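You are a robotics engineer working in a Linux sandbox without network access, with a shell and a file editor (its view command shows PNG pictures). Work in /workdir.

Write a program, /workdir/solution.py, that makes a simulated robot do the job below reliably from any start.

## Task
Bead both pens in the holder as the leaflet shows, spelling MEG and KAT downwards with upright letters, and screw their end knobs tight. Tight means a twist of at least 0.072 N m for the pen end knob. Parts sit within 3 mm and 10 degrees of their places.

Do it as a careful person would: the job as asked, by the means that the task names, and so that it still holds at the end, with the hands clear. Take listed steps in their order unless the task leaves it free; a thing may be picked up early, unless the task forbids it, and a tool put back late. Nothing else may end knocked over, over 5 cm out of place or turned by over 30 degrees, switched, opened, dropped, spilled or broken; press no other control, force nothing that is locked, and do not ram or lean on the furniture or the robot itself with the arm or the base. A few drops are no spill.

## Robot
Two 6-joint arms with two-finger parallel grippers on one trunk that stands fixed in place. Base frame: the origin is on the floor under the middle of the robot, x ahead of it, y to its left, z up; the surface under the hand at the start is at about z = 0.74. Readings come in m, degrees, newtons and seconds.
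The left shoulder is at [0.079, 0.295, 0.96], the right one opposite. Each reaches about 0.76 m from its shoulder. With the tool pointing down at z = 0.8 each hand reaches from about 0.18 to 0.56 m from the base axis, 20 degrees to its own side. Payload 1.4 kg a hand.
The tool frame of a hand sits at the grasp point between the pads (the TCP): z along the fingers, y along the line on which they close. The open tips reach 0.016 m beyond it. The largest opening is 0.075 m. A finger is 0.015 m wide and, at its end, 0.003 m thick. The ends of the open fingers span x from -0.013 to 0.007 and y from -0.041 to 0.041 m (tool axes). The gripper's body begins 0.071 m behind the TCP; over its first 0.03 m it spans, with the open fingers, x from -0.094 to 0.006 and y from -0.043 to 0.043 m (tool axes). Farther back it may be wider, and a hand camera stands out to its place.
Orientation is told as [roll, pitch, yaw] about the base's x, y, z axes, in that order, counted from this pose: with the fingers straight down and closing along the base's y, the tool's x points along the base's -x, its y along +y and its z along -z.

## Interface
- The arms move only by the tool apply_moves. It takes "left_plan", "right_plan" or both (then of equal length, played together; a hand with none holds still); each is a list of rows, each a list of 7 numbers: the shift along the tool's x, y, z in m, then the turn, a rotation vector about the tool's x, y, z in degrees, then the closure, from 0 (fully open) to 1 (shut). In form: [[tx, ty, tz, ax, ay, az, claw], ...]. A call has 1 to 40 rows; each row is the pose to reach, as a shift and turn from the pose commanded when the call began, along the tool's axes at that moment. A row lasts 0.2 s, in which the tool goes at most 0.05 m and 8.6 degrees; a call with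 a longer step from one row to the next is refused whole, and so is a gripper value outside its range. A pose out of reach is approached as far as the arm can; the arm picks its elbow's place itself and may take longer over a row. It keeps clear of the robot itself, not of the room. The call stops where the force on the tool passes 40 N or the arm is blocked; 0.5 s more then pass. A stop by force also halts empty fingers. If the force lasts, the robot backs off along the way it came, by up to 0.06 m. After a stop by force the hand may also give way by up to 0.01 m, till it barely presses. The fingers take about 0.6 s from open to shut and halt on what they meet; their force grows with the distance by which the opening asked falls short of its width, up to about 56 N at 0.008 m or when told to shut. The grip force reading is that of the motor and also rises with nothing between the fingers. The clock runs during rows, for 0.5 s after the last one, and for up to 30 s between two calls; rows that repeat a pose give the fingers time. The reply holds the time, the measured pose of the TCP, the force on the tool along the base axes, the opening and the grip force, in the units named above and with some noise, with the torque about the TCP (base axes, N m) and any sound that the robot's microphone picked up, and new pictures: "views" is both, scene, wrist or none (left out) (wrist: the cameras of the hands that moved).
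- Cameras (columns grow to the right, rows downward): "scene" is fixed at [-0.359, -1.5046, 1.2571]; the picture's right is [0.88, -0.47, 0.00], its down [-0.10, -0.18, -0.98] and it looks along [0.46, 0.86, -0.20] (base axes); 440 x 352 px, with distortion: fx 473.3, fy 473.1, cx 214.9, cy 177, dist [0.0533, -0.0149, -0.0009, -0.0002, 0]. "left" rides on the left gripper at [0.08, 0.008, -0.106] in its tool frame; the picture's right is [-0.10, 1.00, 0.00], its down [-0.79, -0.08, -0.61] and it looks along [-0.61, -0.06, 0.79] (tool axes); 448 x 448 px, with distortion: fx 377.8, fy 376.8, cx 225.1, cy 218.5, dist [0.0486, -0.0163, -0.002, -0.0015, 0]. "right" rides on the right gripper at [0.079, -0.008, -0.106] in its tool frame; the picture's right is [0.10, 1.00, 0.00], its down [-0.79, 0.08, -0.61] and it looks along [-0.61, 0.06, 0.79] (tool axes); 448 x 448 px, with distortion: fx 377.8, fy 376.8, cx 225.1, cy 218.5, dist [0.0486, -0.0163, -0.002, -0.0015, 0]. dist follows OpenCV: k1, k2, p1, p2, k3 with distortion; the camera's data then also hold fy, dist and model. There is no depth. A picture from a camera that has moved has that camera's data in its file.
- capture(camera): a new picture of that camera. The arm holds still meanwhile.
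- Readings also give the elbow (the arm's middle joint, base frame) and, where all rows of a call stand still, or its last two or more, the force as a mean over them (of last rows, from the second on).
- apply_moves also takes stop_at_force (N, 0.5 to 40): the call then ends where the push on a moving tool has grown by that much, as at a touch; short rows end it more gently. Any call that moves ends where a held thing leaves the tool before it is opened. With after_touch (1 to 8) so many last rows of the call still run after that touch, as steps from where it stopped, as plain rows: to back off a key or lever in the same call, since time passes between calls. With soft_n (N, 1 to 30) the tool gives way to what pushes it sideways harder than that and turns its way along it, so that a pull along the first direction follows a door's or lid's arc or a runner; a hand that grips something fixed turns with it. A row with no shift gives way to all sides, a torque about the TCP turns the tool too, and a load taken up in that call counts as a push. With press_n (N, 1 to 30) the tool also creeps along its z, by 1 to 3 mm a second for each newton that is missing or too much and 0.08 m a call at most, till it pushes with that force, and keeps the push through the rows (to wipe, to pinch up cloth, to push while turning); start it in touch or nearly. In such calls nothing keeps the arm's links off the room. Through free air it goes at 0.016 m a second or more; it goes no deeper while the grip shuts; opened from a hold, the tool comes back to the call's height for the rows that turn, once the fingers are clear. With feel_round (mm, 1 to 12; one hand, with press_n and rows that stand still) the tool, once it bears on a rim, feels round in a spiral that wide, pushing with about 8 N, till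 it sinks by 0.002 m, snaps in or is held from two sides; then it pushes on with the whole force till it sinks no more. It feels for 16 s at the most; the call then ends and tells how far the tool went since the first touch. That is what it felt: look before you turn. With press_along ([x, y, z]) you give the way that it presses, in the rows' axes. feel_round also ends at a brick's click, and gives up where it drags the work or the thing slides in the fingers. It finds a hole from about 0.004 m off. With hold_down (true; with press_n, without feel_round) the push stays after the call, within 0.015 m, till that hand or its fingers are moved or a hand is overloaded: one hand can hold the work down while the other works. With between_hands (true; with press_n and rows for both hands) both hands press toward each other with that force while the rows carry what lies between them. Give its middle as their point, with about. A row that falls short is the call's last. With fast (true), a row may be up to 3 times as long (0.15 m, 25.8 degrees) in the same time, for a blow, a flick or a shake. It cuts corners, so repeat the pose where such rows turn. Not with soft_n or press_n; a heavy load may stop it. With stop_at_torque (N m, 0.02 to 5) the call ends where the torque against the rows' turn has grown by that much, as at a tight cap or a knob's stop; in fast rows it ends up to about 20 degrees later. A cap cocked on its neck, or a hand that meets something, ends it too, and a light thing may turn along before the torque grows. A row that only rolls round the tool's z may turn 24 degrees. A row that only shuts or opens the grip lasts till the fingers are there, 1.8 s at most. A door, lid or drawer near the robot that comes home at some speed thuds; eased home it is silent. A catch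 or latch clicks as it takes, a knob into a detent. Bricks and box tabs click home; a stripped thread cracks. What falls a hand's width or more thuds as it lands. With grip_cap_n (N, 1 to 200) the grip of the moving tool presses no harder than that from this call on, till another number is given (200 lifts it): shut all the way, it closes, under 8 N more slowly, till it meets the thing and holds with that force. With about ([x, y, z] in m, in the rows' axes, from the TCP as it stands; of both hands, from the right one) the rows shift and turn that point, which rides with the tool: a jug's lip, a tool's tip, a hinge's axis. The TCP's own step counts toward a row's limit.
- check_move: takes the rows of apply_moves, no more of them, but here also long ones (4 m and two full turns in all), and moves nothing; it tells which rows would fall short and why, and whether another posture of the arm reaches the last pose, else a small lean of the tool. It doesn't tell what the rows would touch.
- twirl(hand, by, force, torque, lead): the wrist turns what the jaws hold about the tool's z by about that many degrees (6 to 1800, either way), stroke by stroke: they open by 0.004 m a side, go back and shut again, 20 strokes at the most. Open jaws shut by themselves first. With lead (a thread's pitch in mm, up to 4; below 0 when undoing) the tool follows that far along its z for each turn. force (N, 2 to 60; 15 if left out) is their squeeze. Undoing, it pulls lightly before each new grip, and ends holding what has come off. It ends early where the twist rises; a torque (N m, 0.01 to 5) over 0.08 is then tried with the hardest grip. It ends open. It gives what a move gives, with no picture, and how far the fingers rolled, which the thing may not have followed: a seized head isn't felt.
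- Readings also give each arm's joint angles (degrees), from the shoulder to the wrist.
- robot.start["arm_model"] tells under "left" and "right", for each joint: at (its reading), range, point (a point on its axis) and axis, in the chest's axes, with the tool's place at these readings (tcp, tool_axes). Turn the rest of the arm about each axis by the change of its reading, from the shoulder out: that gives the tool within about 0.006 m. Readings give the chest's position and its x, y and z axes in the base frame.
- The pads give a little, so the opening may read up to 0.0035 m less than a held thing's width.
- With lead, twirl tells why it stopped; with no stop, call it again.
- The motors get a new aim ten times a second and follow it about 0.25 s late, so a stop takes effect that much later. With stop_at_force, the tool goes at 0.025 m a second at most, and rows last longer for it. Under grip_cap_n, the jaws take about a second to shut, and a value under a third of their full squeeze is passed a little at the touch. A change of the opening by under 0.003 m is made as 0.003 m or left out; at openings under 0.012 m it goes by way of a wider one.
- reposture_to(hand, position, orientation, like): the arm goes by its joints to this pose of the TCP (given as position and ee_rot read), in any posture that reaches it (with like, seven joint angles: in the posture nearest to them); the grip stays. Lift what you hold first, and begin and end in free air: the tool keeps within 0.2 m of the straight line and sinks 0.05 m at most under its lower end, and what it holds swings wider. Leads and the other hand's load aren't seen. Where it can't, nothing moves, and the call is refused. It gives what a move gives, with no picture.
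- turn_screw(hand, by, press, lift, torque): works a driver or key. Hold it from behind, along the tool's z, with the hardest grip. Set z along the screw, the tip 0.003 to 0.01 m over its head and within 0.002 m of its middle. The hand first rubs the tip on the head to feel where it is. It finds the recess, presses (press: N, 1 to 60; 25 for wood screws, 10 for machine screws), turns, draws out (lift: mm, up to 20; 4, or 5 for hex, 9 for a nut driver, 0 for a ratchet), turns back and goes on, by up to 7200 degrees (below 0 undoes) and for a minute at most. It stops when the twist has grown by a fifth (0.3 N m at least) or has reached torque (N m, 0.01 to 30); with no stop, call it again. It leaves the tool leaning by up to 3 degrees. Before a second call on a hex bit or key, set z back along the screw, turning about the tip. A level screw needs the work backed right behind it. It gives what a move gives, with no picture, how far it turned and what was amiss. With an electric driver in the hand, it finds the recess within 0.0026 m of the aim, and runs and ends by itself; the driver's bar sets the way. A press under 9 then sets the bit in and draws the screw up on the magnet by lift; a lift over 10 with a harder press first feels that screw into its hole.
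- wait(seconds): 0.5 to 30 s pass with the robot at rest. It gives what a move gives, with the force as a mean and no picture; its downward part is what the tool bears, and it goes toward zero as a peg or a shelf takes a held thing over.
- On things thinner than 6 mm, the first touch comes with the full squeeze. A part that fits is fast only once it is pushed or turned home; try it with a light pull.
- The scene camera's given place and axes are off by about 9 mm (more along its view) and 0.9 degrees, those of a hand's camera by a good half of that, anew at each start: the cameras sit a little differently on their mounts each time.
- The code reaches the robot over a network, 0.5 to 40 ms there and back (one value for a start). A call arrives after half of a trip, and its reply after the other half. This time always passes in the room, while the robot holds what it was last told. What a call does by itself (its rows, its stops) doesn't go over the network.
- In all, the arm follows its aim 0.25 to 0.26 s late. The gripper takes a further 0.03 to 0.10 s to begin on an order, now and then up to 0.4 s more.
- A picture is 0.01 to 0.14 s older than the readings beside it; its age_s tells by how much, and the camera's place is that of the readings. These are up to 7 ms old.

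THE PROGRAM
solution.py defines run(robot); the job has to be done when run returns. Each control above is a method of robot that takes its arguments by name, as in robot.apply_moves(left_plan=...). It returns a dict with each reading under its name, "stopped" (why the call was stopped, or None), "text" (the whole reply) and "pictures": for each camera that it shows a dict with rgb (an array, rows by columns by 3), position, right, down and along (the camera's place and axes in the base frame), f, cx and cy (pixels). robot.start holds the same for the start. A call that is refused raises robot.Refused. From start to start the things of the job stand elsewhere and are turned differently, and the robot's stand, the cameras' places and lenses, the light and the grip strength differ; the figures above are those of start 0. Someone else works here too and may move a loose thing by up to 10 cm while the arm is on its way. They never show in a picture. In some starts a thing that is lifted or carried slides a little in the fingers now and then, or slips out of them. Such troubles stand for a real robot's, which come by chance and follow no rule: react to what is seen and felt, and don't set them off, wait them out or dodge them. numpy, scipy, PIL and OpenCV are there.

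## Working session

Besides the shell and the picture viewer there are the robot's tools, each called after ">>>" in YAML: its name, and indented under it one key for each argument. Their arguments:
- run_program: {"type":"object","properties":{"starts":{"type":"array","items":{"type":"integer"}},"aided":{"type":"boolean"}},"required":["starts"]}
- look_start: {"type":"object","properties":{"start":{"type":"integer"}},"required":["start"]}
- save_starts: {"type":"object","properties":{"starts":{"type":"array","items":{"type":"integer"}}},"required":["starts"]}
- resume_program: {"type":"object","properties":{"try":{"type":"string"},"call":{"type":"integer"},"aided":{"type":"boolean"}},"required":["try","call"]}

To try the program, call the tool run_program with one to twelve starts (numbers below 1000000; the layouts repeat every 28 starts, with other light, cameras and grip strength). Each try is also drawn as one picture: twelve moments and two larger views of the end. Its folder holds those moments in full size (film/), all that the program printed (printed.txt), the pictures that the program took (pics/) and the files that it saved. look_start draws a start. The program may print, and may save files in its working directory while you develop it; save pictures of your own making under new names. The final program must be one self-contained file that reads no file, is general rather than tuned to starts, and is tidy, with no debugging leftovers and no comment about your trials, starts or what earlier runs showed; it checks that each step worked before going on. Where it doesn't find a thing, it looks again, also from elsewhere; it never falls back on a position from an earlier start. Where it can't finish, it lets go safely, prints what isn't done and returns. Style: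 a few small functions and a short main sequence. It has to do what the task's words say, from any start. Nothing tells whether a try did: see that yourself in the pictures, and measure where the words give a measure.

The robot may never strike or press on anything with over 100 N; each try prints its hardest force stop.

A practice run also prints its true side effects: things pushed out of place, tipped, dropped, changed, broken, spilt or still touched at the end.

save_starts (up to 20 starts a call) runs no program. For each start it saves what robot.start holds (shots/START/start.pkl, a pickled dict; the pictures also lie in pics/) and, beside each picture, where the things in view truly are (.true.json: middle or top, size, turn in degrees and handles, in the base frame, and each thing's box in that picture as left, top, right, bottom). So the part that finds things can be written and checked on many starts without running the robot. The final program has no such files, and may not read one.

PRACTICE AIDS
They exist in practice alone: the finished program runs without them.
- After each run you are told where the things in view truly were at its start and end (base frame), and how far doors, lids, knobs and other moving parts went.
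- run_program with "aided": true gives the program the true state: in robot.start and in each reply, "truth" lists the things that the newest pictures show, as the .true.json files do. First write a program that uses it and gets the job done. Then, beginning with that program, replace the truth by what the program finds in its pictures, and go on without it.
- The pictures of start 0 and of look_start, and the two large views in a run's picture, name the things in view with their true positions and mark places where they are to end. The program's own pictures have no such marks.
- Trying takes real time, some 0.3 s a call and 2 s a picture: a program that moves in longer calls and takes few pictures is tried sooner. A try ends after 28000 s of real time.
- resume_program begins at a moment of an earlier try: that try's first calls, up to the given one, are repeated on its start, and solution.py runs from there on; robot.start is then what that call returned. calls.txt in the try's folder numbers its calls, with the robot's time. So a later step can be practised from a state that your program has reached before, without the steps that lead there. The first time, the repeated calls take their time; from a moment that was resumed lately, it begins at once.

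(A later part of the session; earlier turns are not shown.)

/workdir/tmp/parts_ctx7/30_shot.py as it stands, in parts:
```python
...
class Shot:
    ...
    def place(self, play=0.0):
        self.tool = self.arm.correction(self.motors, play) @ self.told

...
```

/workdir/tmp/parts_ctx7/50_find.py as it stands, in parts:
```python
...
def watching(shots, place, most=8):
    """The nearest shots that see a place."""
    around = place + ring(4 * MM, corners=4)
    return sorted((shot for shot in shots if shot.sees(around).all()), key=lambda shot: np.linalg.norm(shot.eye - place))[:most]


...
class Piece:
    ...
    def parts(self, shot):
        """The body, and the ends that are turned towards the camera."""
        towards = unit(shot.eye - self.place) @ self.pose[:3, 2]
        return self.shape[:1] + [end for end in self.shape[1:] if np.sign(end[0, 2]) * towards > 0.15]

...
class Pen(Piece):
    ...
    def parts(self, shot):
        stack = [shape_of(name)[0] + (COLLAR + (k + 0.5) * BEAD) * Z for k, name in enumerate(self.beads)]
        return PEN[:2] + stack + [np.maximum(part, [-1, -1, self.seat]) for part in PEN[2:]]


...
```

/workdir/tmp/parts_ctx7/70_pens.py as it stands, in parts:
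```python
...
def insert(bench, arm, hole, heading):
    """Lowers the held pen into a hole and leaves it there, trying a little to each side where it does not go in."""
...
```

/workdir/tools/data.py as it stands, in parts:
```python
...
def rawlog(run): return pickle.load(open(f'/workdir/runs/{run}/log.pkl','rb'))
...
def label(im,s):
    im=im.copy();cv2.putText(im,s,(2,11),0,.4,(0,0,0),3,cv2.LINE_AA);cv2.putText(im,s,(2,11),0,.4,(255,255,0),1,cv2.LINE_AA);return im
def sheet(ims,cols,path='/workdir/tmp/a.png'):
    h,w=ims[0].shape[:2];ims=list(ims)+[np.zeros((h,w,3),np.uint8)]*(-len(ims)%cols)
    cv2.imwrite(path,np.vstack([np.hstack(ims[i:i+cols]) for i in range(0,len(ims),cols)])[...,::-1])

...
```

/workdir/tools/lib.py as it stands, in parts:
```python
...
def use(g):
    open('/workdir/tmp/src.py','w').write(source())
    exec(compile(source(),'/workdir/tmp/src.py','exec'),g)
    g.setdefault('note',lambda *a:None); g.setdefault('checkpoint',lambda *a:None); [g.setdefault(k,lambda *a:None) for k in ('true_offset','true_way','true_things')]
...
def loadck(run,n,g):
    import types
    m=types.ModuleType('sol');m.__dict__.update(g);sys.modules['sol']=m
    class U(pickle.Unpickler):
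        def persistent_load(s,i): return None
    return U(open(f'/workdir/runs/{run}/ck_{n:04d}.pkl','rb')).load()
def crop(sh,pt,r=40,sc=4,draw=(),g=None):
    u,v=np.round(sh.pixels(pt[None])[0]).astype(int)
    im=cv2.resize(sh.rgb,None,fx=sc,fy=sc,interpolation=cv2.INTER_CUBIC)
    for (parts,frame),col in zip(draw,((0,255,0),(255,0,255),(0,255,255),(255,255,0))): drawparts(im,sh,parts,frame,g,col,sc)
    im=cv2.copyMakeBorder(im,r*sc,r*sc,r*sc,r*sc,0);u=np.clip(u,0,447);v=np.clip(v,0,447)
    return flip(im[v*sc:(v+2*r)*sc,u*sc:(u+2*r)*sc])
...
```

```bash
cd /workdir && ls; ls runs | tail -20; cat tools/sh.sh tools/brief.sh tools/pp.py tools/calls.py; cat tools/lib.py
```

```text
__pycache__
parts
pics
runs
shots
solution.py
start0
tmp
tools
026_start39
026_start47
026_start52
026_start53
026_start54
026_start56
026_start57
026_start59
026_start60
026_start61
026_start65
026_start66
027_start67
027_start79
027_start81
027_start82
027_start84
027_start88
027_start93
027_start94
sh () 
{ 
    awk -v lo=$2 -v hi=$3 '{ if (match($0,/^\[[0-9]+\]/)) { c=substr($0,2,RLENGTH-2)+0; if (c>=lo && c<=hi) print } }' runs/$1/notes.txt | grep -v checkpoint | sed "s/array(//; s/'yaw', //; s/'tilt', //; s/  */ /g; s/\[ /[/g" | cut -c1-190
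}
#!/bin/bash
# brief.sh RUN [extra grep -v pattern]
grep -v "checkpoint\|  grasp\|\] piece\|rod \[\|\] hold\|\] lower\| way \|\] block\|\] pen \|finger str\|calibration\|\] left \[\|\] right \[\|${2:-zzzz}" runs/$1/notes.txt | grep -v "^ \|^Trace\|^$" | sed "s/array(//; s/'yaw', //; s/'tilt', //; s/  */ /g; s/\[ /[/g" | cut -c1-170
import sys; sys.path.insert(0,'/workdir/tools')
from data import *
# pp.py COLS SIZE RUN:lo-hi ... ; whole pictures
cols,size=int(sys.argv[1]),int(sys.argv[2]);ims=[]
for a in sys.argv[3:]:
    run,r=a.split(':');lo,hi=map(int,r.split('-'));L=rawlog(run);base=L[0][1].get('base',0)
    for i,(n,k,rep) in enumerate(L):
        if lo<=i+base<=hi:
            for c,p in rep.get('pictures',{}).items():
                im=cv2.imdecode(np.frombuffer(p['rgb'],np.uint8),1)
                ims.append(label(cv2.resize(im if c=='scene' else flip(im),(size,size),interpolation=cv2.INTER_AREA),f'{run[-2:]}:{i+base} {c}'))
sheet(ims,cols)
import sys; sys.path.insert(0,'/workdir/tools')
from lib import *
run=sys.argv[1]; lo,hi=int(sys.argv[2]),int(sys.argv[3])
import pickle
log=pickle.load(open(f'/workdir/runs/{run}/log.pkl','rb'))
base=log[0][1].get('base',0)
for i,(n,k,r) in enumerate(log):
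    if lo<=i+base<=hi:
        side=[s for s in('left','right') if f'{s}_plan' in k]
        s=side[0] if side else 'left'
        rows=k.get(f'{s}_plan',[])
        print(i+base,n,s,len(rows),np.round(rows[-1],3).tolist() if rows else '',{a:b for a,b in k.items() if 'plan' not in a},'stopped',r.get('stopped'),'pos',r[f'{s}_position'],'J',np.delete(r[f'{s}_joint angles'],2).tolist(),'F',r[f'{s}_force'],'w',r[f'{s}_grip_width'])
        if len(sys.argv)>4: print('    ',r['text'][:int(sys.argv[4])].replace('\n',' | '))
import sys,pickle,glob,json,os,numpy as np,cv2
sys.path.insert(0,'/workdir/tools')
from mont import mont
from plot import scat
np.set_printoptions(precision=4,suppress=True,linewidth=220)
def loadlog(run):
    L=pickle.load(open(f'/workdir/runs/{run}/log.pkl','rb'))
    for n,k,r in L:
        for p in r.get('pictures',{}).values():
            if isinstance(p['rgb'],bytes): p['rgb']=cv2.imdecode(np.frombuffer(p['rgb'],np.uint8),1)
    return L
def source():
    return ''.join(open(f).read() for f in sorted(glob.glob('/workdir/parts/*.py')))
def use(g):
    open('/workdir/tmp/src.py','w').write(source())
    exec(compile(source(),'/workdir/tmp/src.py','exec'),g)
    g.setdefault('note',lambda *a:None); g.setdefault('checkpoint',lambda *a:None); [g.setdefault(k,lambda *a:None) for k in ('true_offset','true_way','true_things')]
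def flip(im): return np.ascontiguousarray(im[::-1,::-1])
class FakeRobot:
    def __init__(s,start): s.start=start
def survey_of(run,g):
    """arms, shots, truth of a recorded run"""
    L=loadlog(run);rb=FakeRobot(L[0][2]);arms=[g['Arm'](rb,'left'),g['Arm'](rb,'right')];shots=[];truth={}
    for n,k,r in L:
        for t in r.get('truth',[]): truth[(t['name'],tuple(np.round(t['centre'],2)))]=t
        if n=='start': continue
        for a in arms:
            if a.name in r.get('pictures',{}): a.reading=r;shots.append(g['Shot'](a,r['pictures'][a.name]))
    return arms,shots,list(truth.values())
S12=[0,3,4,7,9,10,11,19,22,24,25,26]
N12=[1,5,6,8,12,13,14,15,16,17,18,20]
def runof(s): return f'010_start{s}' if s in S12 else f'011_start{s}'
def drawparts(im,sh,parts,frame,g,col=(255,0,0),sc=1):
    for part in parts:
        hull=cv2.convexHull(((sh.pixels(g['carry'](frame,part))+.5)*sc-.5).astype(np.float32))
        cv2.polylines(im,[np.round(hull*16).astype(np.int32)],True,col,1,cv2.LINE_AA,4)
def shape_of(t,g):
    n=t['name']
    return g['CUBE'] if 'letter' in n else g['ROUND'] if 'round' in n else g['KNOB'] if 'knob' in n else None
def savecal(s,arms,shots,truth):
    for a in arms: a.robot=a.reading=None
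    for x in shots:
        for k in ('lab','slopes','clear'): x.__dict__.pop(k,None)
    pickle.dump((arms,shots,truth),open(f'/workdir/tmp/cal_{s}.pkl','wb'))
def loadcal(s): return pickle.load(open(f'/workdir/tmp/cal_{s}.pkl','rb'))
def rigid(A,B):
    from scipy.spatial.transform import Rotation
    a,b=A.mean(0),B.mean(0);R=Rotation.align_vectors(B-b,A-a)[0]
    return R,b-a,(R.apply(A-a)+b-B)
def goldshots(s,g):
    """survey shots with cameras anchored on the truth"""
    arms,shots,truth=survey_of(runof(s),g);G=pickle.load(open(f'/workdir/tmp/goldC_{s}.pkl','rb'))
    for a,m in zip(arms,G[4]): a.mount=m
    for x,c in zip(shots,G[0]): x.tool=c@np.linalg.inv(x.arm.mount)
    return arms,shots,truth
def loadck(run,n,g):
    import types
    m=types.ModuleType('sol');m.__dict__.update(g);sys.modules['sol']=m
    class U(pickle.Unpickler):
        def persistent_load(s,i): return None
    return U(open(f'/workdir/runs/{run}/ck_{n:04d}.pkl','rb')).load()
def crop(sh,pt,r=40,sc=4,draw=(),g=None):
    u,v=np.round(sh.pixels(pt[None])[0]).astype(int)
    im=cv2.resize(sh.rgb,None,fx=sc,fy=sc,interpolation=cv2.INTER_CUBIC)
    for (parts,frame),col in zip(draw,((0,255,0),(255,0,255),(0,255,255),(255,255,0))): drawparts(im,sh,parts,frame,g,col,sc)
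    im=cv2.copyMakeBorder(im,r*sc,r*sc,r*sc,r*sc,0);u=np.clip(u,0,447);v=np.clip(v,0,447)
    return flip(im[v*sc:(v+2*r)*sc,u*sc:(u+2*r)*sc])
def cks(run,tag):
    return [int(l[1:l.index(']')]) for l in open(f'/workdir/runs/{run}/notes.txt') if l.strip().endswith('checkpoint '+tag)]
def ideal_bench(L,g,pens_in=True):
    """a bench built from the true places of a layout, with ideal arms"""
    T=pickle.load(open('/workdir/tmp/truths.pkl','rb'))[L];H=pickle.load(open('/workdir/tmp/holders.pkl','rb'))
    pose,turn,Z,Y,DEG=(g[k] for k in 'pose turn Z Y DEG'.split())
    b=g['Bench'](FakeRobot(pickle.load(open(f'/workdir/shots/{L}/start.pkl','rb'))))
    get=lambda n:[t for t in T if n in t['name']]
    if L==9: b.holder=pose((.357,.385,.786),turn(Z,45*DEG))
    else:
        hx,hy=H[L][0][:2,3] if L in H else (.505,.05)
        b.holder=pose((hx+.003,round(hy/.05)*.05,.786))
    r=get('pen rack');r=r[0] if r else dict(centre=[.52,.19,.76],yaw=-90)
    b.rack=pose((*r['centre'][:2],.78),turn(Z,(r['yaw']+90)*DEG))
    r=get('peg board');r=r[0] if r else dict(centre=g['carry'](b.holder,np.array([[.015,-.2,0]]))[0],yaw=-90)
    b.board=pose((*r['centre'][:2],.748),turn(Z,(r['yaw']+90)*DEG))
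    for t in T:
        if _shape_of(t,g) is None: continue
        n='knob' if 'knob' in t['name'] else t['name'].split()[0]
        b.pieces.append(g['Piece'](n,pose(t['centre'],turn(Z,t['yaw']*DEG)@turn(Y,(90 if t['tilt']>20 else 0)*DEG)),1.5))
    for k,n in enumerate(('pink','teal')):
        b.pens[n]=g['Pen'](n,pose(g['carry'](b.holder,g['SOCKETS'])[k]-.04*Z,b.holder[:3,:3]) if pens_in else pose(g['carry'](b.rack,g['RACK_HOLES'])[k]-.034*Z,b.rack[:3,:3]))
    for a in b.arms:
        m=a.motors_for(g['resting'](a))
        ja=np.insert(m/DEG*[-a.side,1,1,1,a.side,a.side]+[0,0,90,90,90,0],2,0)
        a.reading=dict(a.reading);a.reading[f'{a.name}_joint angles']=ja
    return b
_shape_of=shape_of
```

```bash
cd /workdir && source tools/sh.sh; tail -32 runs/027_start93/notes.txt | cut -c1-200; echo ------; tools/brief.sh 027_start84 "views\|fingers\|read" | tail -40
```

```text
    ~~~~~~~^^^^^^^^^^^^^^^^^^^^^^^^^^^^^^^^^^^^^^^^^^^^^^^^^^^^^^^^^^^^^^^^^^^^^^^^^^^^^^^^
  File "solution.py", line 1477, in persist
    step()
    ~~~~^^
  File "solution.py", line 1582, in <lambda>
    persist(bench, lambda: thread(bench, pen, bead), lambda: is_threaded(bench, pen, bead))
                           ~~~~~~^^^^^^^^^^^^^^^^^^
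  File "solution.py", line 1555, in thread
    arm = fetch(bench, name, bench.sockets[pen.name])
  File "solution.py", line 1398, in fetch
    pick(bench, arm, piece, tool)
    ~~~~^^^^^^^^^^^^^^^^^^^^^^^^^
  File "solution.py", line 1272, in pick
    travel(bench, arm, pose(approach_to(piece, tool)) @ tool, but=None if piece.shape is PEN else piece)
    ~~~~~~^^^^^^^^^^^^^^^^^^^^^^^^^^^^^^^^^^^^^^^^^^^^^^^^^^^^^^^^^^^^^^^^^^^^^^^^^^^^^^^^^^^^^^^^^^^^^^
  File "solution.py", line 1109, in travel
    stopped = arm.follow(motors)
  File "solution.py", line 237, in follow
    stopped = self.play(inverse(self.told) @ tools[part], **options)
  File "solution.py", line 221, in play
    self.reading = self.robot.apply_moves(**{f"{self.name}_plan": rows.tolist()}, **options)
                   ~~~~~~~~~~~~~~~~~~~~~~^^^^^^^^^^^^^^^^^^^^^^^^^^^^^^^^^^^^^^^^^^^^^^^^^^^
  File "solution.py", line 1781, in call
    r = getattr(s._r, name)(*a, **k)
           ~~~~~~~~~~~~^^
Refused: row 13 steps farther than a row can; nothing moved

[214] travel left [0.21 0.31 1.07] gap 2
------
[133] set down white [0.3487 0.1623 0.747 ] 1.8 h/t/r/slant [0. 45. -15. 13.]
[144] examine white -> white [0.3506 0.1589 0.7473] [0.6 -2.9 -0.5] up 1.0 0.81 true ([-3., -2., -0.]), -154.0, 0, 0, 0)
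[146] pick white [0.6 0.8 0.2] 0.75 0.81
[177] sits white [-2.1 1.6 -1.2] 0.5 piece 0.43 bare -0.01 true ([-1., -5., -1.]), -120.0, 0, 1, 1)
[177] STEP the black bead onto the teal pen
[186] examine black -> black [0.5033 0.1441 0.7463] [1.1 1.1 0.9] up 1.0 0.45 true ([-6., -3., 1.]), -140.0, 3, 0, 0)
[188] pick black [-0.1 1.3 -0.2] 0.57 0.45
[224] sits black [1.3 0.6 -0. ] 0.41 piece 0.51 bare -0.0 true ([-6., -3., 0.]), -146.0, 1, 1, 1)
[224] STEP the green bead onto the pink pen
[233] examine green -> green [0.7054 -0.196 0.7463] [-0.2 0.1 0.4] up 1.0 0.84 true ([-9., -3., 1.]), -121.0, 59, 0, 0)
[235] pick green [-0.2 -0.8 -0. ] 0.8 0.84
[245] set down green [0.3291 -0.1277 0.747 ] 0.0 h/t/r/slant [0. 40. 0. 2.]
[257] examine green -> green [0.3247 -0.1318 0.747 ] [-4.2 -5.1 -0.1] up 1.0 0.8 true ([-7., -0., -0.]), -56.0, 34, 0, 0)
[259] pick green [0.7 0.5 -0.1] 0.79 0.8
[287] sits green [-0.1 0.2 0.1] 0.48 piece 0.67 bare 0.12 true ([-4., -4., -0.]), 0.0, -2, 2, 1)
[287] STEP the blue bead onto the teal pen
[296] examine blue -> blue [0.71 -0.0906 0.7457] [2.2 0.6 -0.9] up 1.0 0.82 true ([-10., -3., 1.]), 81.0, -11, 0, 0)
[298] pick blue [-3.9 1.7 0.6] 0.77 0.82
[317] sits blue [0.7 0.1 -0.1] 0.5 piece -0.07 bare 0.5 true ([265., -486., -96.]), 160.0, 2, 0, 1)
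[324] examine black -> black [0.4532 0.0784 0.7465] [-0.2 -1.1 1.7] up 1.0 0.69 true ([-6., -1., 1.]), 81.0, 6, 0, 0)
[330] examine knob -> knob [0.5062 -0.0444 0.7571] [-0.8 1.1 0.9] up 1.0 0.6 true ([-3., -4., -1.]), 90.0, 8, 0, 0)
[336] examine knob -> knob [0.5071 -0.1578 0.7558] [2.1 2. 0.4] up 1.0 0.72 true ([-4., -4., 0.]), 90.0, -10, 0, 0)
[405] examine black -> black [0.4533 0.0782 0.7463] [-0.5 -1.2 2.1] up 1.0 0.68 true ([-6., -1., 1.]), 81.0, 6, 0, 0)
[411] examine knob -> knob [0.5046 -0.0442 0.7577] [-2.3 1.1 1.8] up 1.0 0.6 true ([-2., -4., -2.]), 90.0, -8, 0, 0)
[417] examine knob -> knob [0.5076 -0.1575 0.7559] [1.8 2.6 1.2] up 1.0 0.71 true ([-5., -4., 0.]), 90.0, 11, 0, 0)
[424] examine knob -> white [0.5596 -0.4358 0.7446] [0.6 -5.4 -1. ] up 1.0 0.34 true ([-175., 249., 2.]), 59.0, -3, 0, 0)
[424] TROUBLE no blue piece was found within reach
[429] sits blue [0.7 0.3 -0.1] 0.51 piece -0.11 bare 0.51 true ([265., -485., -95.]), 160.0, 6, 0, 1)
[498] examine black -> black [0.453 0.078 0.7463] [0.3 -1.4 1.3] up 1.0 0.69 true ([-6., -1., 1.]), 81.0, 7, 0, 0)
[504] examine knob -> knob [0.5052 -0.0443 0.7573] [-1.9 0.9 1.5] up 1.0 0.57 true ([-2., -4., -1.]), 90.0, 0, 0, 0)
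[510] examine knob -> knob [0.5073 -0.1578 0.7557] [2. 2.3 1.1] up 1.0 0.71 true ([-4., -4., 0.]), 90.0, -9, 0, 0)
[510] TROUBLE no blue piece was found within reach
[515] sits blue [0.9 -0.2 -0.1] 0.5 piece -0.13 bare 0.46 true ([264., -486., -95.]), 160.0, 7, 0, 0)
[584] examine black -> black [0.453 0.0783 0.7465] [-0.4 -1. 2. ] up 1.0 0.66 true ([-6., -1., 1.]), 81.0, 7, 0, 0)
[590] examine knob -> knob [0.5059 -0.0444 0.7573] [-1.3 0.5 1.4] up 1.0 0.59 true ([-3., -4., -1.]), 90.0, 7, 0, 0)
[596] examine knob -> knob [0.5073 -0.157 0.7567] [2. 2.7 1.6] up 1.0 0.7 true ([-4., -5., -1.]), 90.0, -5, 0, 0)
[603] examine knob -> knob [0.5592 -0.4368 0.7438] [2.9 -5. -3.3] up 0.0 0.32 true ([-56., 275., 12.]), 90.0, -176, 0, 90)
[603] TROUBLE no blue piece was found within reach
[603] GIVING UP Traceback (most recent call last):
sol.Trouble: a step failed again and again
```

```bash
cd /workdir && source tools/sh.sh; sh 027_start84 287 318; python3 tools/calls.py 027_start84 296 306 | cut -c1-260; python3 tools/pp.py 4 400 027_start84:291-303
```

```text
[287] sits green [-0.1 0.2 0.1] 0.48 piece 0.67 bare 0.12 true ([-4., -4., -0.]), 0.0, -2, 2, 1)
[287] STEP the blue bead onto the teal pen
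[290] grasp left blue inf h/t/r/twist/lean [83. -40. 0. 0. -40.]
[290] grasp right blue 10.7 h/t/r/twist/lean [3. 45. -30. 24. 43.]
[290] views right [(18, 50, np.float64(1.0), np.float64(0.0)), (48, 55, np.float64(1.0), np.float64(0.0)), (-22, 60, np.float64(1.7), np.float64(0.0))]
[296] read [('blue', 2, np.float64(1.0), 81), ('blue', 2, np.float64(-1.0), 47), ('purple', 44, np.float64(-1.0), 34)]
[296] examine blue -> blue [0.71 -0.0906 0.7457] [2.2 0.6 -0.9] up 1.0 0.82 true ([-10., -3., 1.]), 81.0, -11, 0, 0)
[296] grasp right blue 11.4 h/t/r/twist/lean [49. 50. 30. 24. 44.]
[298] pick blue [-3.9 1.7 0.6] 0.77 0.82
[310] TROUBLE the blue piece is not in the fingers
[313] views left [(-25, 50, np.float64(1.0), np.float64(0.0)), (25, 50, np.float64(1.0), np.float64(0.0))]
[317] sits blue [0.7 0.1 -0.1] 0.5 piece -0.07 bare 0.5 true ([265., -486., -96.]), 160.0, 2, 0, 1)
[318] grasp left black 0.1 h/t/r/twist/lean [-30. 35. 0. 0. 35.]
[318] grasp right black 6.0 h/t/r/twist/lean [40. 35. 0. 0. 35.]
[318] views left [(-29, 35, np.float64(1.0), np.float64(0.0)), (41, 35, np.float64(1.0), np.float64(0.0)), (-99, 35, np.float64(1.0), np.float64(0.0))]
296 apply_moves right 1 [0.0, 0.0, 0.0, 0.0, 0.0, 0.0, 0.4] {'views': 'wrist'} stopped None pos [0.6819, -0.117, 0.7881] J [10.5, 68.7, 54.9, 8.5, 60.2, -24.2] F [-4.0, -0.9, 1.7] w 0.0448
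297 apply_moves right 10 [-0.005, -0.0, 0.032, -2.489, 4.298, -30.632, 0.627] {} stopped None pos [0.7028, -0.0971, 0.7738] J [13.8, 78.6, 36.3, 21.5, 63.1, -54.8] F [-12.4, -2.8, 2.2] w 0.028
298 apply_moves right 1 [0.0, 0.0, 0.0, 0.0, 0.0, 0.0, 0.627] {'views': 'wrist'} stopped None pos [0.7033, -0.0966, 0.7743] J [13.9, 78.7, 36.0, 21.5, 63.1, -54.8] F [-5.4, -0.8, 1.4] w 0.028
299 apply_moves right 4 [0.009, 0.012, 0.01, 0.11, 0.432, 0.133, 0.627] {} stopped None pos [0.7057, -0.0863, 0.7691] J [14.6, 77.8, 41.1, 14.1, 63.0, -54.6] F [5.7, 1.8, 1.2] w 0.0276
300 apply_moves right 2 [0.008, 0.006, -0.001, -1.049, 1.453, 1.163, 0.627] {} stopped None pos [0.6984, -0.0912, 0.7594] J [14.5, 78.1, 41.1, 16.4, 63.3, -54.3] F [4.3, 1.3, 1.5] w 0.0276
301 apply_moves right 1 [0.002, 0.0, -0.001, -0.036, 0.478, 0.211, 0.627] {} stopped None pos [0.6985, -0.0917, 0.7598] J [14.4, 77.7, 41.8, 15.8, 63.1, -54.4] F [11.4, 4.7, -0.9] w 0.0276
302 apply_moves right 1 [0.002, 0.001, -0.0, -0.136, 0.575, 0.256, 0.627] {} stopped None pos [0.6979, -0.0923, 0.7588] J [14.4, 77.9, 41.4, 16.4, 63.5, -54.0] F [0.3, 1.2, 3.2] w 0.0276
303 apply_moves right 1 [0.001, 0.0, -0.0, -0.095, 0.341, -0.019, 0.627] {} stopped None pos [0.6977, -0.0927, 0.7588] J [14.4, 78.6, 39.6, 18.2, 63.7, -54.3] F [-5.6, -0.7, 3.7] w 0.0276
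304 apply_moves right 1 [0.001, 0.0, 0.0, 0.165, 0.043, -0.052, 0.627] {} stopped None pos [0.6977, -0.0929, 0.7586] J [14.4, 78.1, 40.9, 17.0, 63.8, -54.1] F [5.3, 2.6, 4.7] w 0.028
305 apply_moves right 1 [0.001, 0.0, 0.0, -0.035, 0.117, -0.044, 0.627] {} stopped None pos [0.6977, -0.0929, 0.7585] J [14.4, 78.1, 40.9, 17.0, 63.7, -54.1] F [4.4, 3.0, 4.0] w 0.028
306 apply_moves right 1 [0.001, 0.0, -0.0, -0.035, 0.118, -0.044, 0.627] {} stopped None pos [0.6976, -0.0931, 0.7584] J [14.4, 78.0, 41.2, 16.7, 63.6, -54.4] F [-3.1, 1.1, 4.0] w 0.0276
```

View /workdir/tmp/a.png

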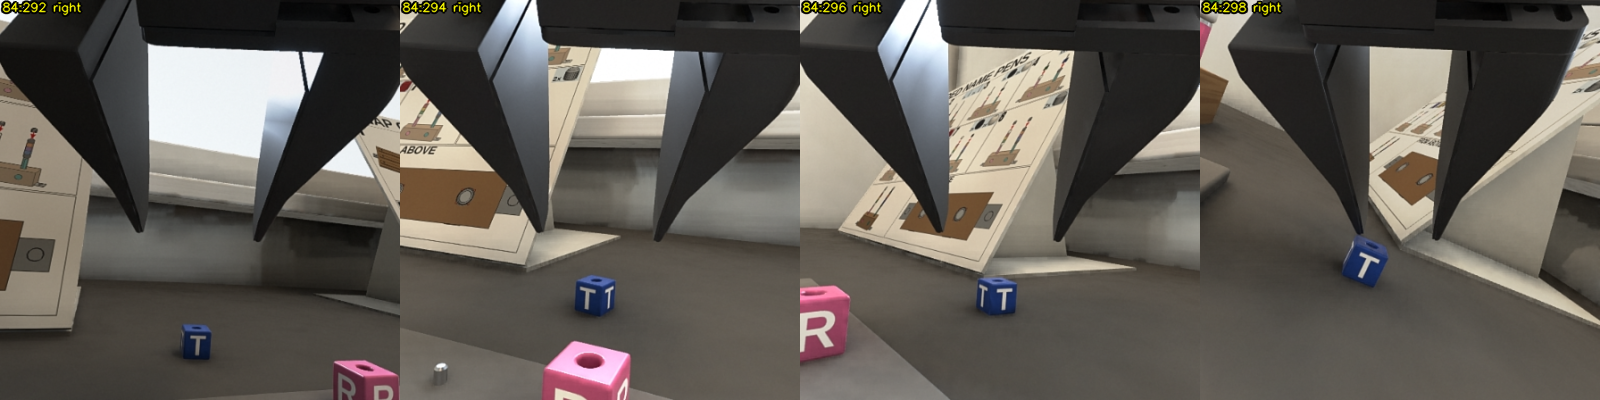

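```bash
cd /workdir && python3 tools/calls.py 027_start84 306 311 | cut -c1-260; python3 - <<'E'
import sys; sys.path.insert(0,'tools')
from data import *
L=rawlog('027_start84')
for i in (292,296,298,310,313,315,317):
    for t in L[i][2].get('truth',[]):
        if 'blue' in t['name'] or 'leaflet' in t['name']: print(i,t['name'],t['centre'],t['yaw'],t['tilt'],t.get('size'))
E
python3 tools/pp.py 4 400 027_start84:298-313; ls runs/027_start84 | grep -v ck_; ls runs/027_start84/film
```

```text
306 apply_moves right 1 [0.001, 0.0, -0.0, -0.035, 0.118, -0.044, 0.627] {} stopped None pos [0.6976, -0.0931, 0.7584] J [14.4, 78.0, 41.2, 16.7, 63.6, -54.4] F [-3.1, 1.1, 4.0] w 0.0276
307 apply_moves right 1 [0.001, 0.0, 0.0, -0.036, 0.186, 0.072, 0.627] {} stopped None pos [0.6976, -0.093, 0.7585] J [14.4, 78.0, 41.2, 16.7, 63.6, -54.3] F [-2.7, 1.1, 4.6] w 0.0276
308 apply_moves right 1 [0.0, 0.0, 0.0, 0.0, 0.0, 0.0, 1.0] {} stopped None pos [0.6952, -0.097, 0.7535] J [14.3, 78.3, 40.8, 17.9, 64.3, -54.3] F [-5.2, -0.5, 3.4] w 0.0
309 apply_moves right 3 [-0.013, -0.008, -0.013, -0.006, 0.002, 0.002, 1.0] {} stopped None pos [0.6893, -0.1021, 0.7627] J [14.3, 76.8, 40.4, 22.4, 65.4, -54.4] F [4.3, 0.3, -1.8] w 0.0
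310 apply_moves right 1 [0.0, 0.0, 0.0, 0.0, 0.0, 0.0, 1.0] {'views': 'wrist'} stopped None pos [0.6893, -0.1021, 0.7625] J [14.3, 76.8, 40.4, 22.4, 65.4, -54.4] F [2.5, 0.8, -0.9] w 0.0
311 apply_moves right 1 [0.0, 0.0, 0.0, 0.0, 0.0, 0.0, 0.627] {'grip_cap_n': 200} stopped None pos [0.6899, -0.1027, 0.7635] J [14.2, 76.8, 40.0, 22.7, 65.3, -54.4] F [-1.5, 0.6, 0.5] w 0.028
292 blue letter bead [0.7, -0.094, 0.747] 81.0 0 [0.014, 0.014, 0.014]
296 blue letter bead [0.7, -0.094, 0.747] 81.0 0 [0.014, 0.014, 0.014]
298 blue letter bead [0.701, -0.094, 0.747] 81.0 0 [0.014, 0.014, 0.014]
310 blue letter bead [0.824, -0.423, 0.75] 160.0 0 [0.014, 0.014, 0.014]
313 blue letter bead [0.824, -0.423, 0.75] 160.0 0 [0.014, 0.014, 0.014]
315 blue letter bead [0.824, -0.423, 0.75] 160.0 0 [0.014, 0.014, 0.014]
317 blue letter bead [0.824, -0.423, 0.75] 160.0 0 [0.014, 0.014, 0.014]
calls.txt
film
film.png
log.pkl
notes.txt
pics
printed.txt
solution.py
00_0s.png
01_32s.png
02_68s.png
03_146s.png
04_206s.png
05_294s.png
06_412s.png
07_568s.png
08_765s.png
09_942s.png
10_1102s.png
11_1226s.png
```

View /workdir/tmp/a.png

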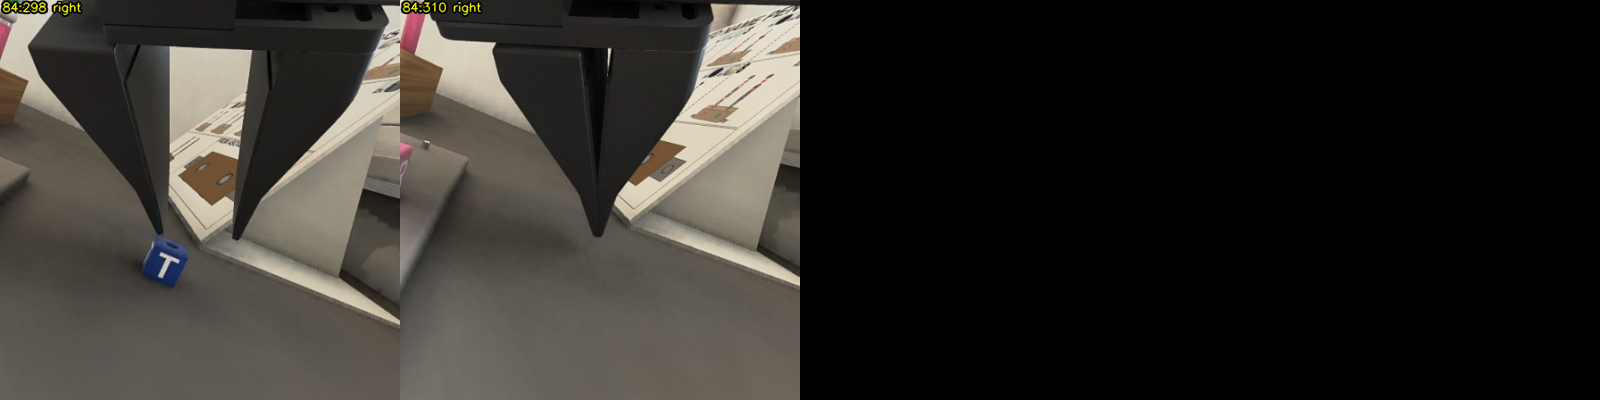

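```bash
cd /workdir && source tools/sh.sh; tools/brief.sh 027_start79 "views\|fingers\|read" | tail -42 | head -30; echo; tools/brief.sh 027_start67 "views\|fingers\|read" | tail -30
```

```text
[753] examine red -> red [0.2947 -0.0816 0.7423] [1.6 -3.2 -7.6] up 0.0 0.73 true ([-25., -5., 5.]), 119.0, 31, 90, 90)
[755] pick red [-1.1 0.5 -0.7] 0.71 0.73
[759] set down red [0.2934 -0.0786 0.747 ] 2.7 h/t/r/slant [30. -30. 0. 18.]
[770] examine red -> red [0.2947 -0.084 0.7453] [2. -5.3 -4.3] up 1.0 0.8 true ([-22., 2., 2.]), 162.0, -19, 0, 0)
[772] pick red [-0.4 -0.1 0.5] 0.83 0.8
[803] sits red [1.9 0.3 -1. ] 0.38 piece 0.62 bare 0.25 true ([-21., -2., 1.]), -90.0, -1, 2, 2)
[803] STEP the orange bead onto the teal pen
[812] examine orange -> orange [0.7217 -0.2237 0.7415] [7.6 0.5 -5.3] up 1.0 0.85 true ([-30., -3., 5.]), -92.0, -2, 0, 0)
[814] pick orange [0.9 0.8 1.5] 0.84 0.85
[857] MISSED
[904] sits orange [2.5 0.5 -1.3] 0.36 piece 0.66 bare 0.06 true ([-23., -4., 2.]), -89.0, 1, 1, 1)
[904] STEP the white bead onto the pink pen
[913] examine white -> white [0.3681 -0.19 0.7478] [-0.8 -0.2 0.8] up 1.0 0.5 true ([-19., 0., -1.]), -78.0, -7, 0, 0)
[915] pick white [2.6 1.2 0.4] 0.32 0.5
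[939] sits white [2.4 0.3 -1.1] 0.41 piece 0.46 bare -0.1 true ([-20., -3., 1.]), -22.0, -1, 1, 1)
[939] STEP the black bead onto the teal pen
[948] examine black -> black [0.6933 0.0412 0.7444] [-2.3 -0.3 -1.7] up 0.0 0.46 true ([-19., -3., 3.]), 6.0, 49, 0, 90)
[954] examine knob -> knob [0.3727 0.0185 0.7466] [0.6 -2.1 0.2] up 1.0 0.5 true ([-19., 1., 1.]), -19.0, -2, 0, 0)
[961] examine knob -> knob [0.478 -0.2594 0.7526] [3.1 1.4 -2.8] up 1.0 0.63 true ([-25., -3., 3.]), 90.0, -5, 0, 0)
[1030] examine black -> black [0.6932 0.0409 0.7447] [-1.6 0.4 -2. ] up 0.0 0.45 true ([-19., -3., 2.]), 6.0, 51, 0, 90)
[1036] examine knob -> knob [0.3729 0.0188 0.7468] [0.5 -2. -0.2] up 1.0 0.51 true ([-19., 0., 1.]), -19.0, -5, 0, 0)
[1043] examine pink -> pink [0.5941 -0.2206 0.751 ] [4.9 1.4 -3.2] up 1.0 0.86 true ([-27., -3., 4.]), -90.0, 0, 0, 0)
[1049] examine knob -> knob [0.4777 -0.2598 0.7526] [3.6 1.3 -3.1] up 1.0 0.63 true ([-25., -2., 3.]), 90.0, -6, 0, 0)
[1049] TROUBLE no black piece was found within reach
[1054] sits black [3.1 0.3 -1.2] 0.53 piece 0.05 bare 0.48 true ([-23., -4., -53.]), 10.0, -2, 179, 1)
[1123] examine black -> black [0.6939 0.0411 0.7444] [-1.7 -0.4 -1.7] up 0.0 0.45 true ([-20., -3., 3.]), 6.0, 51, 0, 90)
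[1129] examine knob -> knob [0.3733 0.0187 0.7466] [1.2 -1.5 0.4] up 1.0 0.49 true ([-19., 0., 1.]), -19.0, 1, 0, 0)
[1136] examine knob -> knob [0.4778 -0.2599 0.7526] [3.9 0.1 -1.9] up 1.0 0.62 true ([-25., -2., 3.]), 90.0, 0, 0, 0)
[1136] TROUBLE no black piece was found within reach
[1141] sits black [3.3 0.5 -1.3] 0.55 piece 0.06 bare 0.49 true ([-22., -4., -52.]), 10.0, -2, 179, 1)

[455] STEP the orange bead onto the teal pen
[464] examine orange -> orange [0.6135 -0.1649 0.7459] [1.2 0.4 0.4] up 1.0 0.87 true ([0., 4., 1.]), -63.0, 27, 0, 0)
[466] pick orange [-1.3 2.2 -0.1] 0.87 0.87
[473] set down orange [0.3199 -0.1124 0.747 ] 0.0 h/t/r/slant [0. 35. 0. 0.]
[484] examine orange -> orange [0.3176 -0.1161 0.7452] [-2.4 -2.5 -2.3] up 1.0 0.83 true ([3., 4., 2.]), -54.0, 36, 0, 0)
[486] pick orange [0.5 0.3 0. ] 0.82 0.83
[542] sits orange [1.9 0.8 -1.4] 0.37 piece 0.71 bare 0.19 true ([1., 3., 2.]), -1.0, -1, 2, 2)
[542] STEP the white bead onto the pink pen
[551] examine knob -> knob [0.488 0.041 0.7463] [0.4 0. -1.3] up 1.0 0.53 true ([4., 4., 2.]), 13.0, -2, 0, 0)
[557] examine knob -> knob [0.4985 -0.1126 0.7553] [0.9 3. -1. ] up 1.0 0.69 true ([6., 2., 1.]), 90.0, 14, 0, 0)
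[626] examine knob -> knob [0.4873 0.0408 0.7469] [-1.1 0.4 0.1] up 1.0 0.55 true ([5., 4., 1.]), 13.0, -3, 0, 0)
[632] examine black -> black [0.6739 0.0236 0.7457] [-1.7 1. -0.1] up 0.0 0.64 true ([2., 3., 1.]), -32.0, 53, 0, 90)
[638] examine knob -> knob [0.4973 -0.1132 0.7556] [-1.4 2.2 -0.3] up 1.0 0.68 true ([7., 2., 0.]), 90.0, 9, 0, 0)
[638] TROUBLE no white piece was found within reach
[643] sits white [2.8 -1.4 -1. ] 0.58 piece 0.08 bare 0.65 true ([2., 5., -53.]), 47.0, -4, 1, 1)
[712] examine knob -> knob [0.4873 0.041 0.747 ] [-1. 0.1 0. ] up 1.0 0.54 true ([5., 4., 1.]), 13.0, 8, 0, 0)
[718] examine pink -> pink [0.6162 -0.0789 0.7521] [-0.2 -0.5 -1.7] up 1.0 0.86 true ([2., 5., 3.]), -90.0, 0, 0, 0)
[724] examine knob -> knob [0.4983 -0.1131 0.755 ] [0.1 2.1 -1.2] up 1.0 0.67 true ([6., 2., 1.]), 90.0, 2, 0, 0)
[724] TROUBLE no white piece was found within reach
[729] sits white [2.5 -1.6 -1.1] 0.57 piece 0.05 bare 0.65 true ([2., 6., -53.]), 47.0, -1, 1, 1)
[798] examine knob -> knob [0.4875 0.041 0.7466] [-0.7 0.4 -0.1] up 1.0 0.52 true ([5., 4., 1.]), 13.0, -5, 0, 0)
[804] examine knob -> knob [0.4977 -0.113 0.755 ] [0.1 2.4 -1.6] up 1.0 0.67 true ([6., 2., 1.]), 90.0, 4, 0, 0)
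[804] TROUBLE no white piece was found within reach
[809] sits white [3.3 -2. -1.1] 0.55 piece 0.05 bare 0.64 true ([2., 6., -53.]), 47.0, -1, 1, 1)
[878] examine knob -> knob [0.4874 0.0409 0.7463] [-0.6 0.4 -0.8] up 1.0 0.52 true ([5., 4., 2.]), 13.0, -6, 0, 0)
[884] examine black -> black [0.6734 0.0237 0.7454] [-1.7 1.4 -0.2] up 1.0 0.66 true ([3., 3., 2.]), -32.0, 4, 0, 0)
[890] examine knob -> knob [0.4969 -0.1128 0.7556] [-1.6 2.5 -0.4] up 1.0 0.68 true ([7., 2., 0.]), 90.0, -2, 0, 0)
[890] TROUBLE no white piece was found within reach
[890] GIVING UP Traceback (most recent call last):
sol.Trouble: a step failed again and again
```

```bash
cd /workdir && source tools/sh.sh; grep "\] piece" runs/027_start67/notes.txt | awk '{print}' | sed 's/  */ /g' | awk '$1=="[64]"||$1=="[620]"||$1=="[706]"' | head -50; grep "\] piece" runs/027_start67/notes.txt | cut -d' ' -f1 | uniq -c; cat tools/t57.py
```

```text
[64] piece white [0.4002 0.1525 0.7475] up 1.0 0.9
[64] piece red [0.4658 0.0827 0.7452] up 1.0 0.8
[64] piece teal [ 0.5375 -0.0399 0.7548] up 1.0 0.77
[64] piece yellow [ 0.4955 -0.1679 0.7462] up 1.0 0.72
[64] piece orange [ 0.6123 -0.1653 0.7456] up 1.0 0.8
[64] piece purple [0.6631 0.2352 0.7464] up 1.0 0.71
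[64] piece green [ 0.4094 -0.0727 0.7456] up 1.0 0.79
[64] piece pink [ 0.6142 -0.0781 0.7547] up 1.0 0.72
[64] piece blue [ 0.4416 -0.0338 0.7445] up 1.0 0.7
[64] piece knob [ 0.7567 -0.0513 0.747 ] up 0.0 0.83
[64] piece black [ 0.6284 -0.008 0.7535] up 1.0 0.75
[64] piece black [0.6745 0.0218 0.7463] up 1.0 0.73
[64] piece knob [ 0.4975 -0.1156 0.7562] up 1.0 0.55
[64] piece knob [0.4876 0.041 0.7476] up 1.0 0.49
[64] piece orange [ 0.5196 -0.329 0.7466] up 0.0 0.16
[620] piece teal [ 0.5385 -0.0398 0.7554] up 1.0 0.79
[620] piece knob [ 0.7573 -0.052 0.7471] up 0.0 0.81
[620] piece pink [ 0.6156 -0.0784 0.7547] up 1.0 0.73
[620] piece black [0.6756 0.0226 0.7458] up 1.0 0.67
[620] piece knob [ 0.4986 -0.1154 0.756 ] up 1.0 0.58
[620] piece knob [0.4884 0.0405 0.7469] up 1.0 0.47
[706] piece teal [ 0.5385 -0.0397 0.7552] up 1.0 0.77
[706] piece pink [ 0.6164 -0.0784 0.7539] up 1.0 0.72
[706] piece knob [ 0.7577 -0.0516 0.7469] up 0.0 0.83
[706] piece black [0.6757 0.0225 0.7456] up 1.0 0.74
[706] piece knob [ 0.4982 -0.1152 0.7562] up 1.0 0.56
[706] piece knob [0.4882 0.0409 0.747 ] up 1.0 0.47
     15 [64]
      6 [620]
      6 [706]
      8 [792]
      6 [872]
import sys,time; sys.path.insert(0,'/workdir/tools')
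from data import *
use(globals())
ims=[]
for a in sys.argv[1:]:
    run,c=a.split(':');shots,piece,seen=loadck(run,int(c),globals())
    p=replace(piece,pose=pose((*piece.place[:2],.747 if piece.place[2]<.751 else .753),piece.pose[:3,:3]));p.clarity=0
    p=p.spotted(shots,np.diag([4,4,1.2])*MM);q=identify(shots,p.place)
    print(a,q.name,q.place,round(q.clarity,2))
    for s in shots: ims.append(label(crop(s,q.place,45,2,[(q.parts(s),q.pose)] if s is shots[0] else [],globals()),a[-8:]))
sheet(ims,6)
```

```bash
cd /workdir && cat > tools/t80.py <<'E'
import sys; sys.path.insert(0,'/workdir/tools')
from data import *
use(globals())
b,shots=loadck('027_start67',620,globals())
p=[p for p in b.pieces if p.place[0]>.75][0]
own=watching(shots,p.place)
ims=[label(crop(s,p.place,22,4,[],globals()),'s') for s in own[:6]]
ims+=[label(crop(s,p.place,22,4,[(p.parts(s),p.pose)],globals()),'s') for s in own[:6]]
for run,c in (('027_start79',948),('027_start67',632)):
    shots,piece,seen=loadck(run,c,globals())
    ims+=[label(crop(s,seen.place,44,2,[],globals()),'s') for s in shots]
    ims+=[label(crop(s,seen.place,44,2,[(seen.parts(s),seen.pose)],globals()),'s') for s in shots]
sheet(ims,6)
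E
python3 tools/t80.py
```

```text
(no output)
```

View /workdir/tmp/a.png

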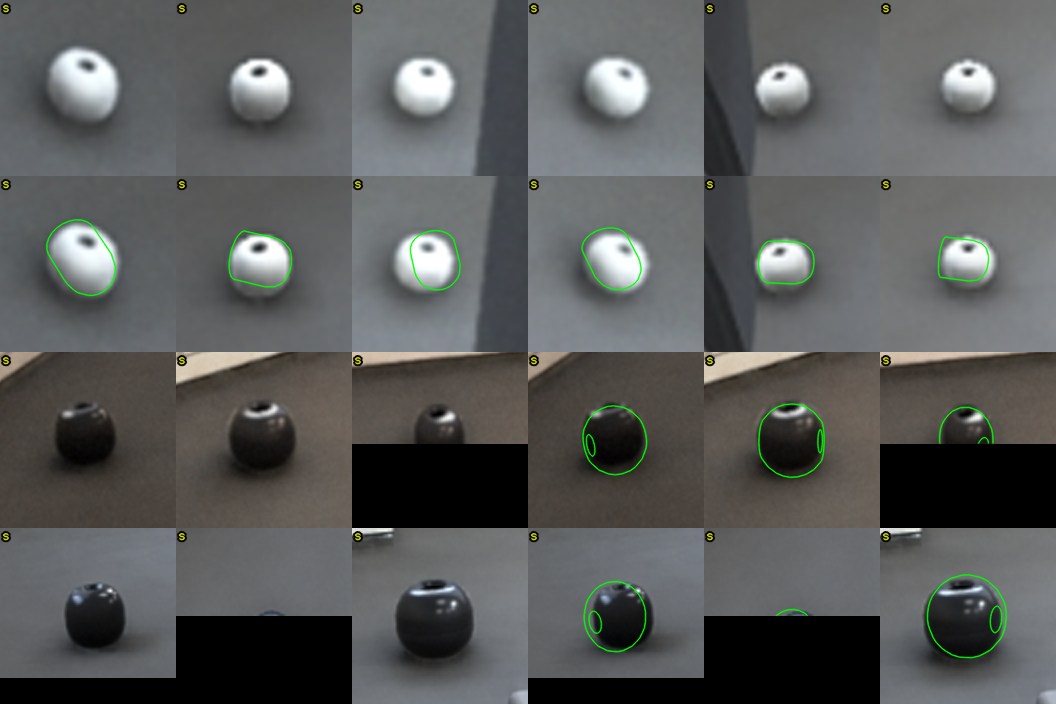

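```bash
cd /workdir && source tools/sh.sh; grep -n "MISSED\|TROUBLE\|STEP" runs/027_start81/notes.txt | cut -c1-100 | tail -40 | head -28; sh 027_start79 812 904 | grep -v "views\|grasp" | cut -c1-170
```

```text
28:[64] STEP the teal pen into the holder
44:[93] STEP the pink pen into the holder
61:[116] STEP the white bead onto the pink pen
70:[125] TROUBLE the white piece is no longer where it was
84:[139] TROUBLE the white piece is no longer where it was
97:[153] TROUBLE the white piece is no longer where it was
159:[228] MISSED
186:[250] MISSED
213:[266] MISSED
214:[267] TROUBLE the white piece does not go onto the pink pen
[812] read [('orange', 3, np.float64(1.0), 77), ('orange', 3, np.float64(0.0), 36), ('orange', 3, np.float64(0.0), 33)]
[812] examine orange -> orange [0.7217 -0.2237 0.7415] [7.6 0.5 -5.3] up 1.0 0.85 true ([-30., -3., 5.]), -92.0, -2, 0, 0)
[814] pick orange [0.9 0.8 1.5] 0.84 0.85
[823] hold orange [7.6 0.5 13.5] moved [3. 0.5 1.3 0. -1.8 0. ] 0.75 0.0129 true ([-34., -3., 4.]), -114.0, -23, 18, 21)
[826] hold orange [8.5 0.4 14. ] moved [0.9 -0. 0.5 -0. 8.4 -0. ] 0.79 0.0129 true ([-25., -4., 3.]), -89.0, 0, 2, 8)
[827] fingers [-1. -0.9 0.4]
[827] right rod [-1.7 0.2 -0.2] 0.52 piece [0. 0. 0.] 0.79
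[827] left rod [-1.6 -1.7 -0.9] 0.39 piece [-4.3 -3.8 0.8] 0.67
[827] way [4.8 -1. -13.8] misfit 0 true ([5., 0., -14.]), -89.0, 2, 1)
[834] hold orange [8.3 0.4 13.5] moved [-0.3 -0. -0.5 0. -2.7 0. ] 0.73 0.0129 true ([-25., -6., 2.]), -89.0, 1, 8, 3)
[835] fingers [-2.3 -2.1 1.8]
[835] right rod [-0.9 2.7 0.9] 0.39 piece [0. 0. 0.] 0.73
[835] left rod [-1.3 -1.6 -0.7] 0.38 piece [-5.2 -4.7 1. ] 0.57
[835] way [-0.3 2.7 -3.9] misfit 0 true ([2., 3., -3.]), -89.0, 8, 1)
[845] hold orange [9.4 0.4 14.1] moved [1.1 -0. 0.6 -0. 8.4 -0. ] 0.85 0.0129 true ([-25., -4., 3.]), -89.0, 0, 5, 8)
[846] fingers [-1.6 -1.5 1.3]
[846] right rod [-1.2 0.4 -0.5] 0.51 piece [0. 0. 0.] 0.85
[846] left rod [-1.3 -1.5 -0.8] 0.34 piece [-4.3 -3.9 1.3] 0.56
[846] way [1.8 -2.7 -5.3] misfit 0 true ([2., -2., -5.]), -89.0, 5, 1)
[849] hold orange [9.1 0.4 13.7] moved [-0.3 -0. -0.4 0. -0.4 0. ] 0.76 0.0129 true ([-25., -6., 3.]), -89.0, 0, 13, 0)
[850] fingers [-2.3 -2.1 1.8]
[850] right rod [0.7 2.8 1.6] 0.35 piece [0. 0. 0.] 0.76
[850] left rod [-1.1 -1.3 -0.7] 0.39 piece [-5.1 -4.5 1.5] 0.57
[850] way [-0. 2.7 -4.6] misfit 0 true ([2., 3., -4.]), -89.0, 13, 1)
[853] hold orange [8.9 0.4 13.2] moved [-0.2 0. -0.5 0. -4. 0. ] 0.72 0.0129 true ([-25., -6., 3.]), -89.0, 0, 13, 4)
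[854] fingers [-2.3 -2.1 2.2]
[854] right rod [-0.4 3.1 -2.2] 0.49 piece [0. 0. 0.] 0.72
[854] left rod [-1.6 -0.8 -0.6] 0.34 piece [-5. -4.5 1.4] 0.63
[854] way [-0.3 -0.1 -5.4] misfit 0 true ([2., 0., -4.]), -89.0, 13, 1)
[855] lower [6.7 2.1 11.2] [-4.1, -2.4, 5.8] False
[856] hold orange [9. 0.4 13. ] moved [0.1 -0. -0.2 -0. 0.3 -0. ] 0.75 0.0129 true ([-25., -4., 4.]), -89.0, 0, 11, 3)
[857] fingers [-1.6 -1.5 3.1]
[857] right rod [5.6 2.6 -3.2] 0.48 piece [0. 0. 0.] 0.75
[857] left rod [3.8 3. -0. ] 0.3 piece [-4.1 -3.9 2.6] 0.53
[857] way [0.6 -3. 0.4] misfit 0 true ([-2., -3., 2.]), -89.0, 11, 2)
[857] MISSED
[861] hold orange [9.1 0.4 12.8] moved [0.1 0. -0.2 -0. 0. -0. ] 0.75 0.0125 true ([-25., -5., 2.]), -89.0, 1, 8, 1)
[862] fingers [-0.6 -0.7 2.7]
[862] right rod [-1.6 -1. -0.9] 0.49 piece [0. 0. 0.] 0.75
[862] left rod [-1.7 -1. 0.2] 0.31 piece [-2.9 -3.6 0.5] 0.57
[862] way [7.1 -0.6 -12.3] misfit 0 true ([7., 1., -11.]), -89.0, 8, 2)
[868] hold orange [9.2 0.4 12.6] moved [0.1 -0. -0.2 -0. 0.2 -0. ] 0.77 0.0125 true ([-25., -5., 3.]), -89.0, 0, 9, 0)
[869] fingers [-0.6 -0.7 2.7]
[869] right rod [-0.1 -0.5 -0.5] 0.39 piece [0. 0. 0.] 0.77
[869] left rod [-1.6 -1. 0.2] 0.29 piece [-2.1 -2.6 0.9] 0.5
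[869] way [-2.4 0.8 -4.3] misfit 0 true ([0., 2., -4.]), -89.0, 9, 2)
[875] hold orange [9.3 0.4 12.5] moved [0.1 0. -0.2 0. -0. 0. ] 0.76 0.0125 true ([-24., -5., 3.]), -89.0, 0, 9, 0)
[876] fingers [-0.8 -1. 2.7]
[876] right rod [0.4 0.9 -2. ] 0.45 piece [0. 0. 0.] 0.76
[876] left rod [-1.4 -1.1 0.1] 0.27 piece [-2.9 -3.6 1.1] 0.54
[876] way [0.6 1.3 -5.3] misfit 0 true ([2., 2., -5.]), -89.0, 9, 2)
[878] hold orange [9.4 0.4 12.3] moved [0.1 0. -0.1 -0. 0.2 -0. ] 0.77 0.0125 true ([-23., -6., 2.]), -89.0, 0, 9, 0)
[879] fingers [-1.1 -1.4 3.1]
[879] right rod [0.1 1.5 -1.8] 0.5 piece [0. 0. 0.] 0.77
[879] left rod [-1.3 -1.2 0.2] 0.24 piece [-2.3 -3. 1.8] 0.52
[879] way [-1.9 0.1 -4.6] misfit 0 true ([1., 1., -4.]), -89.0, 9, 2)
[886] hold orange [9.5 0.4 12.2] moved [0.1 -0. -0.1 -0. 0.1 -0. ] 0.76 0.0125 true ([-24., -5., 3.]), -89.0, 0, 9, 0)
[887] fingers [-0.6 -0.7 2.7]
[887] right rod [1.1 0.8 -2.1] 0.47 piece [0. 0. 0.] 0.76
[887] left rod [-0.2 -1.3 0. ] 0.27 piece [-2.2 -2.7 1.7] 0.5
[887] way [2. -0.8 -5.4] misfit 0 true ([4., 0., -5.]), -89.0, 9, 2)
[893] lower [0.7 0.6 1.4] [-0.1, 1.5, 3.0] False
[894] hold orange [9.5 0.4 12.1] moved [0.1 0. -0.1 -0. 0.2 -0. ] 0.76 0.0125 true ([-25., -4., 3.]), -89.0, 0, 9, 0)
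[895] fingers [-0.8 -1.1 2.2]
[895] right rod [6. 2.4 0.7] 0.29 piece [0. 0. 0.] 0.76
[895] left rod [-0.1 0.2 -0.6] 0.22 piece [-2.3 -3. 1.4] 0.58
[895] way [0.1 0.7 12.1] misfit 0 true ([2., 0., 13.]), -89.0, 9, 1)
[897] lower [9.6 3.3 15.8] [-0.3, 0.6, 1.0] True
[898] lower [1.2 1.3 3.4] [-1.2, -3.3, 0.9] False
[904] sits orange [2.5 0.5 -1.3] 0.36 piece 0.66 bare 0.06 true ([-23., -4., 2.]), -89.0, 1, 1, 1)
[904] STEP the white bead onto the pink pen
```

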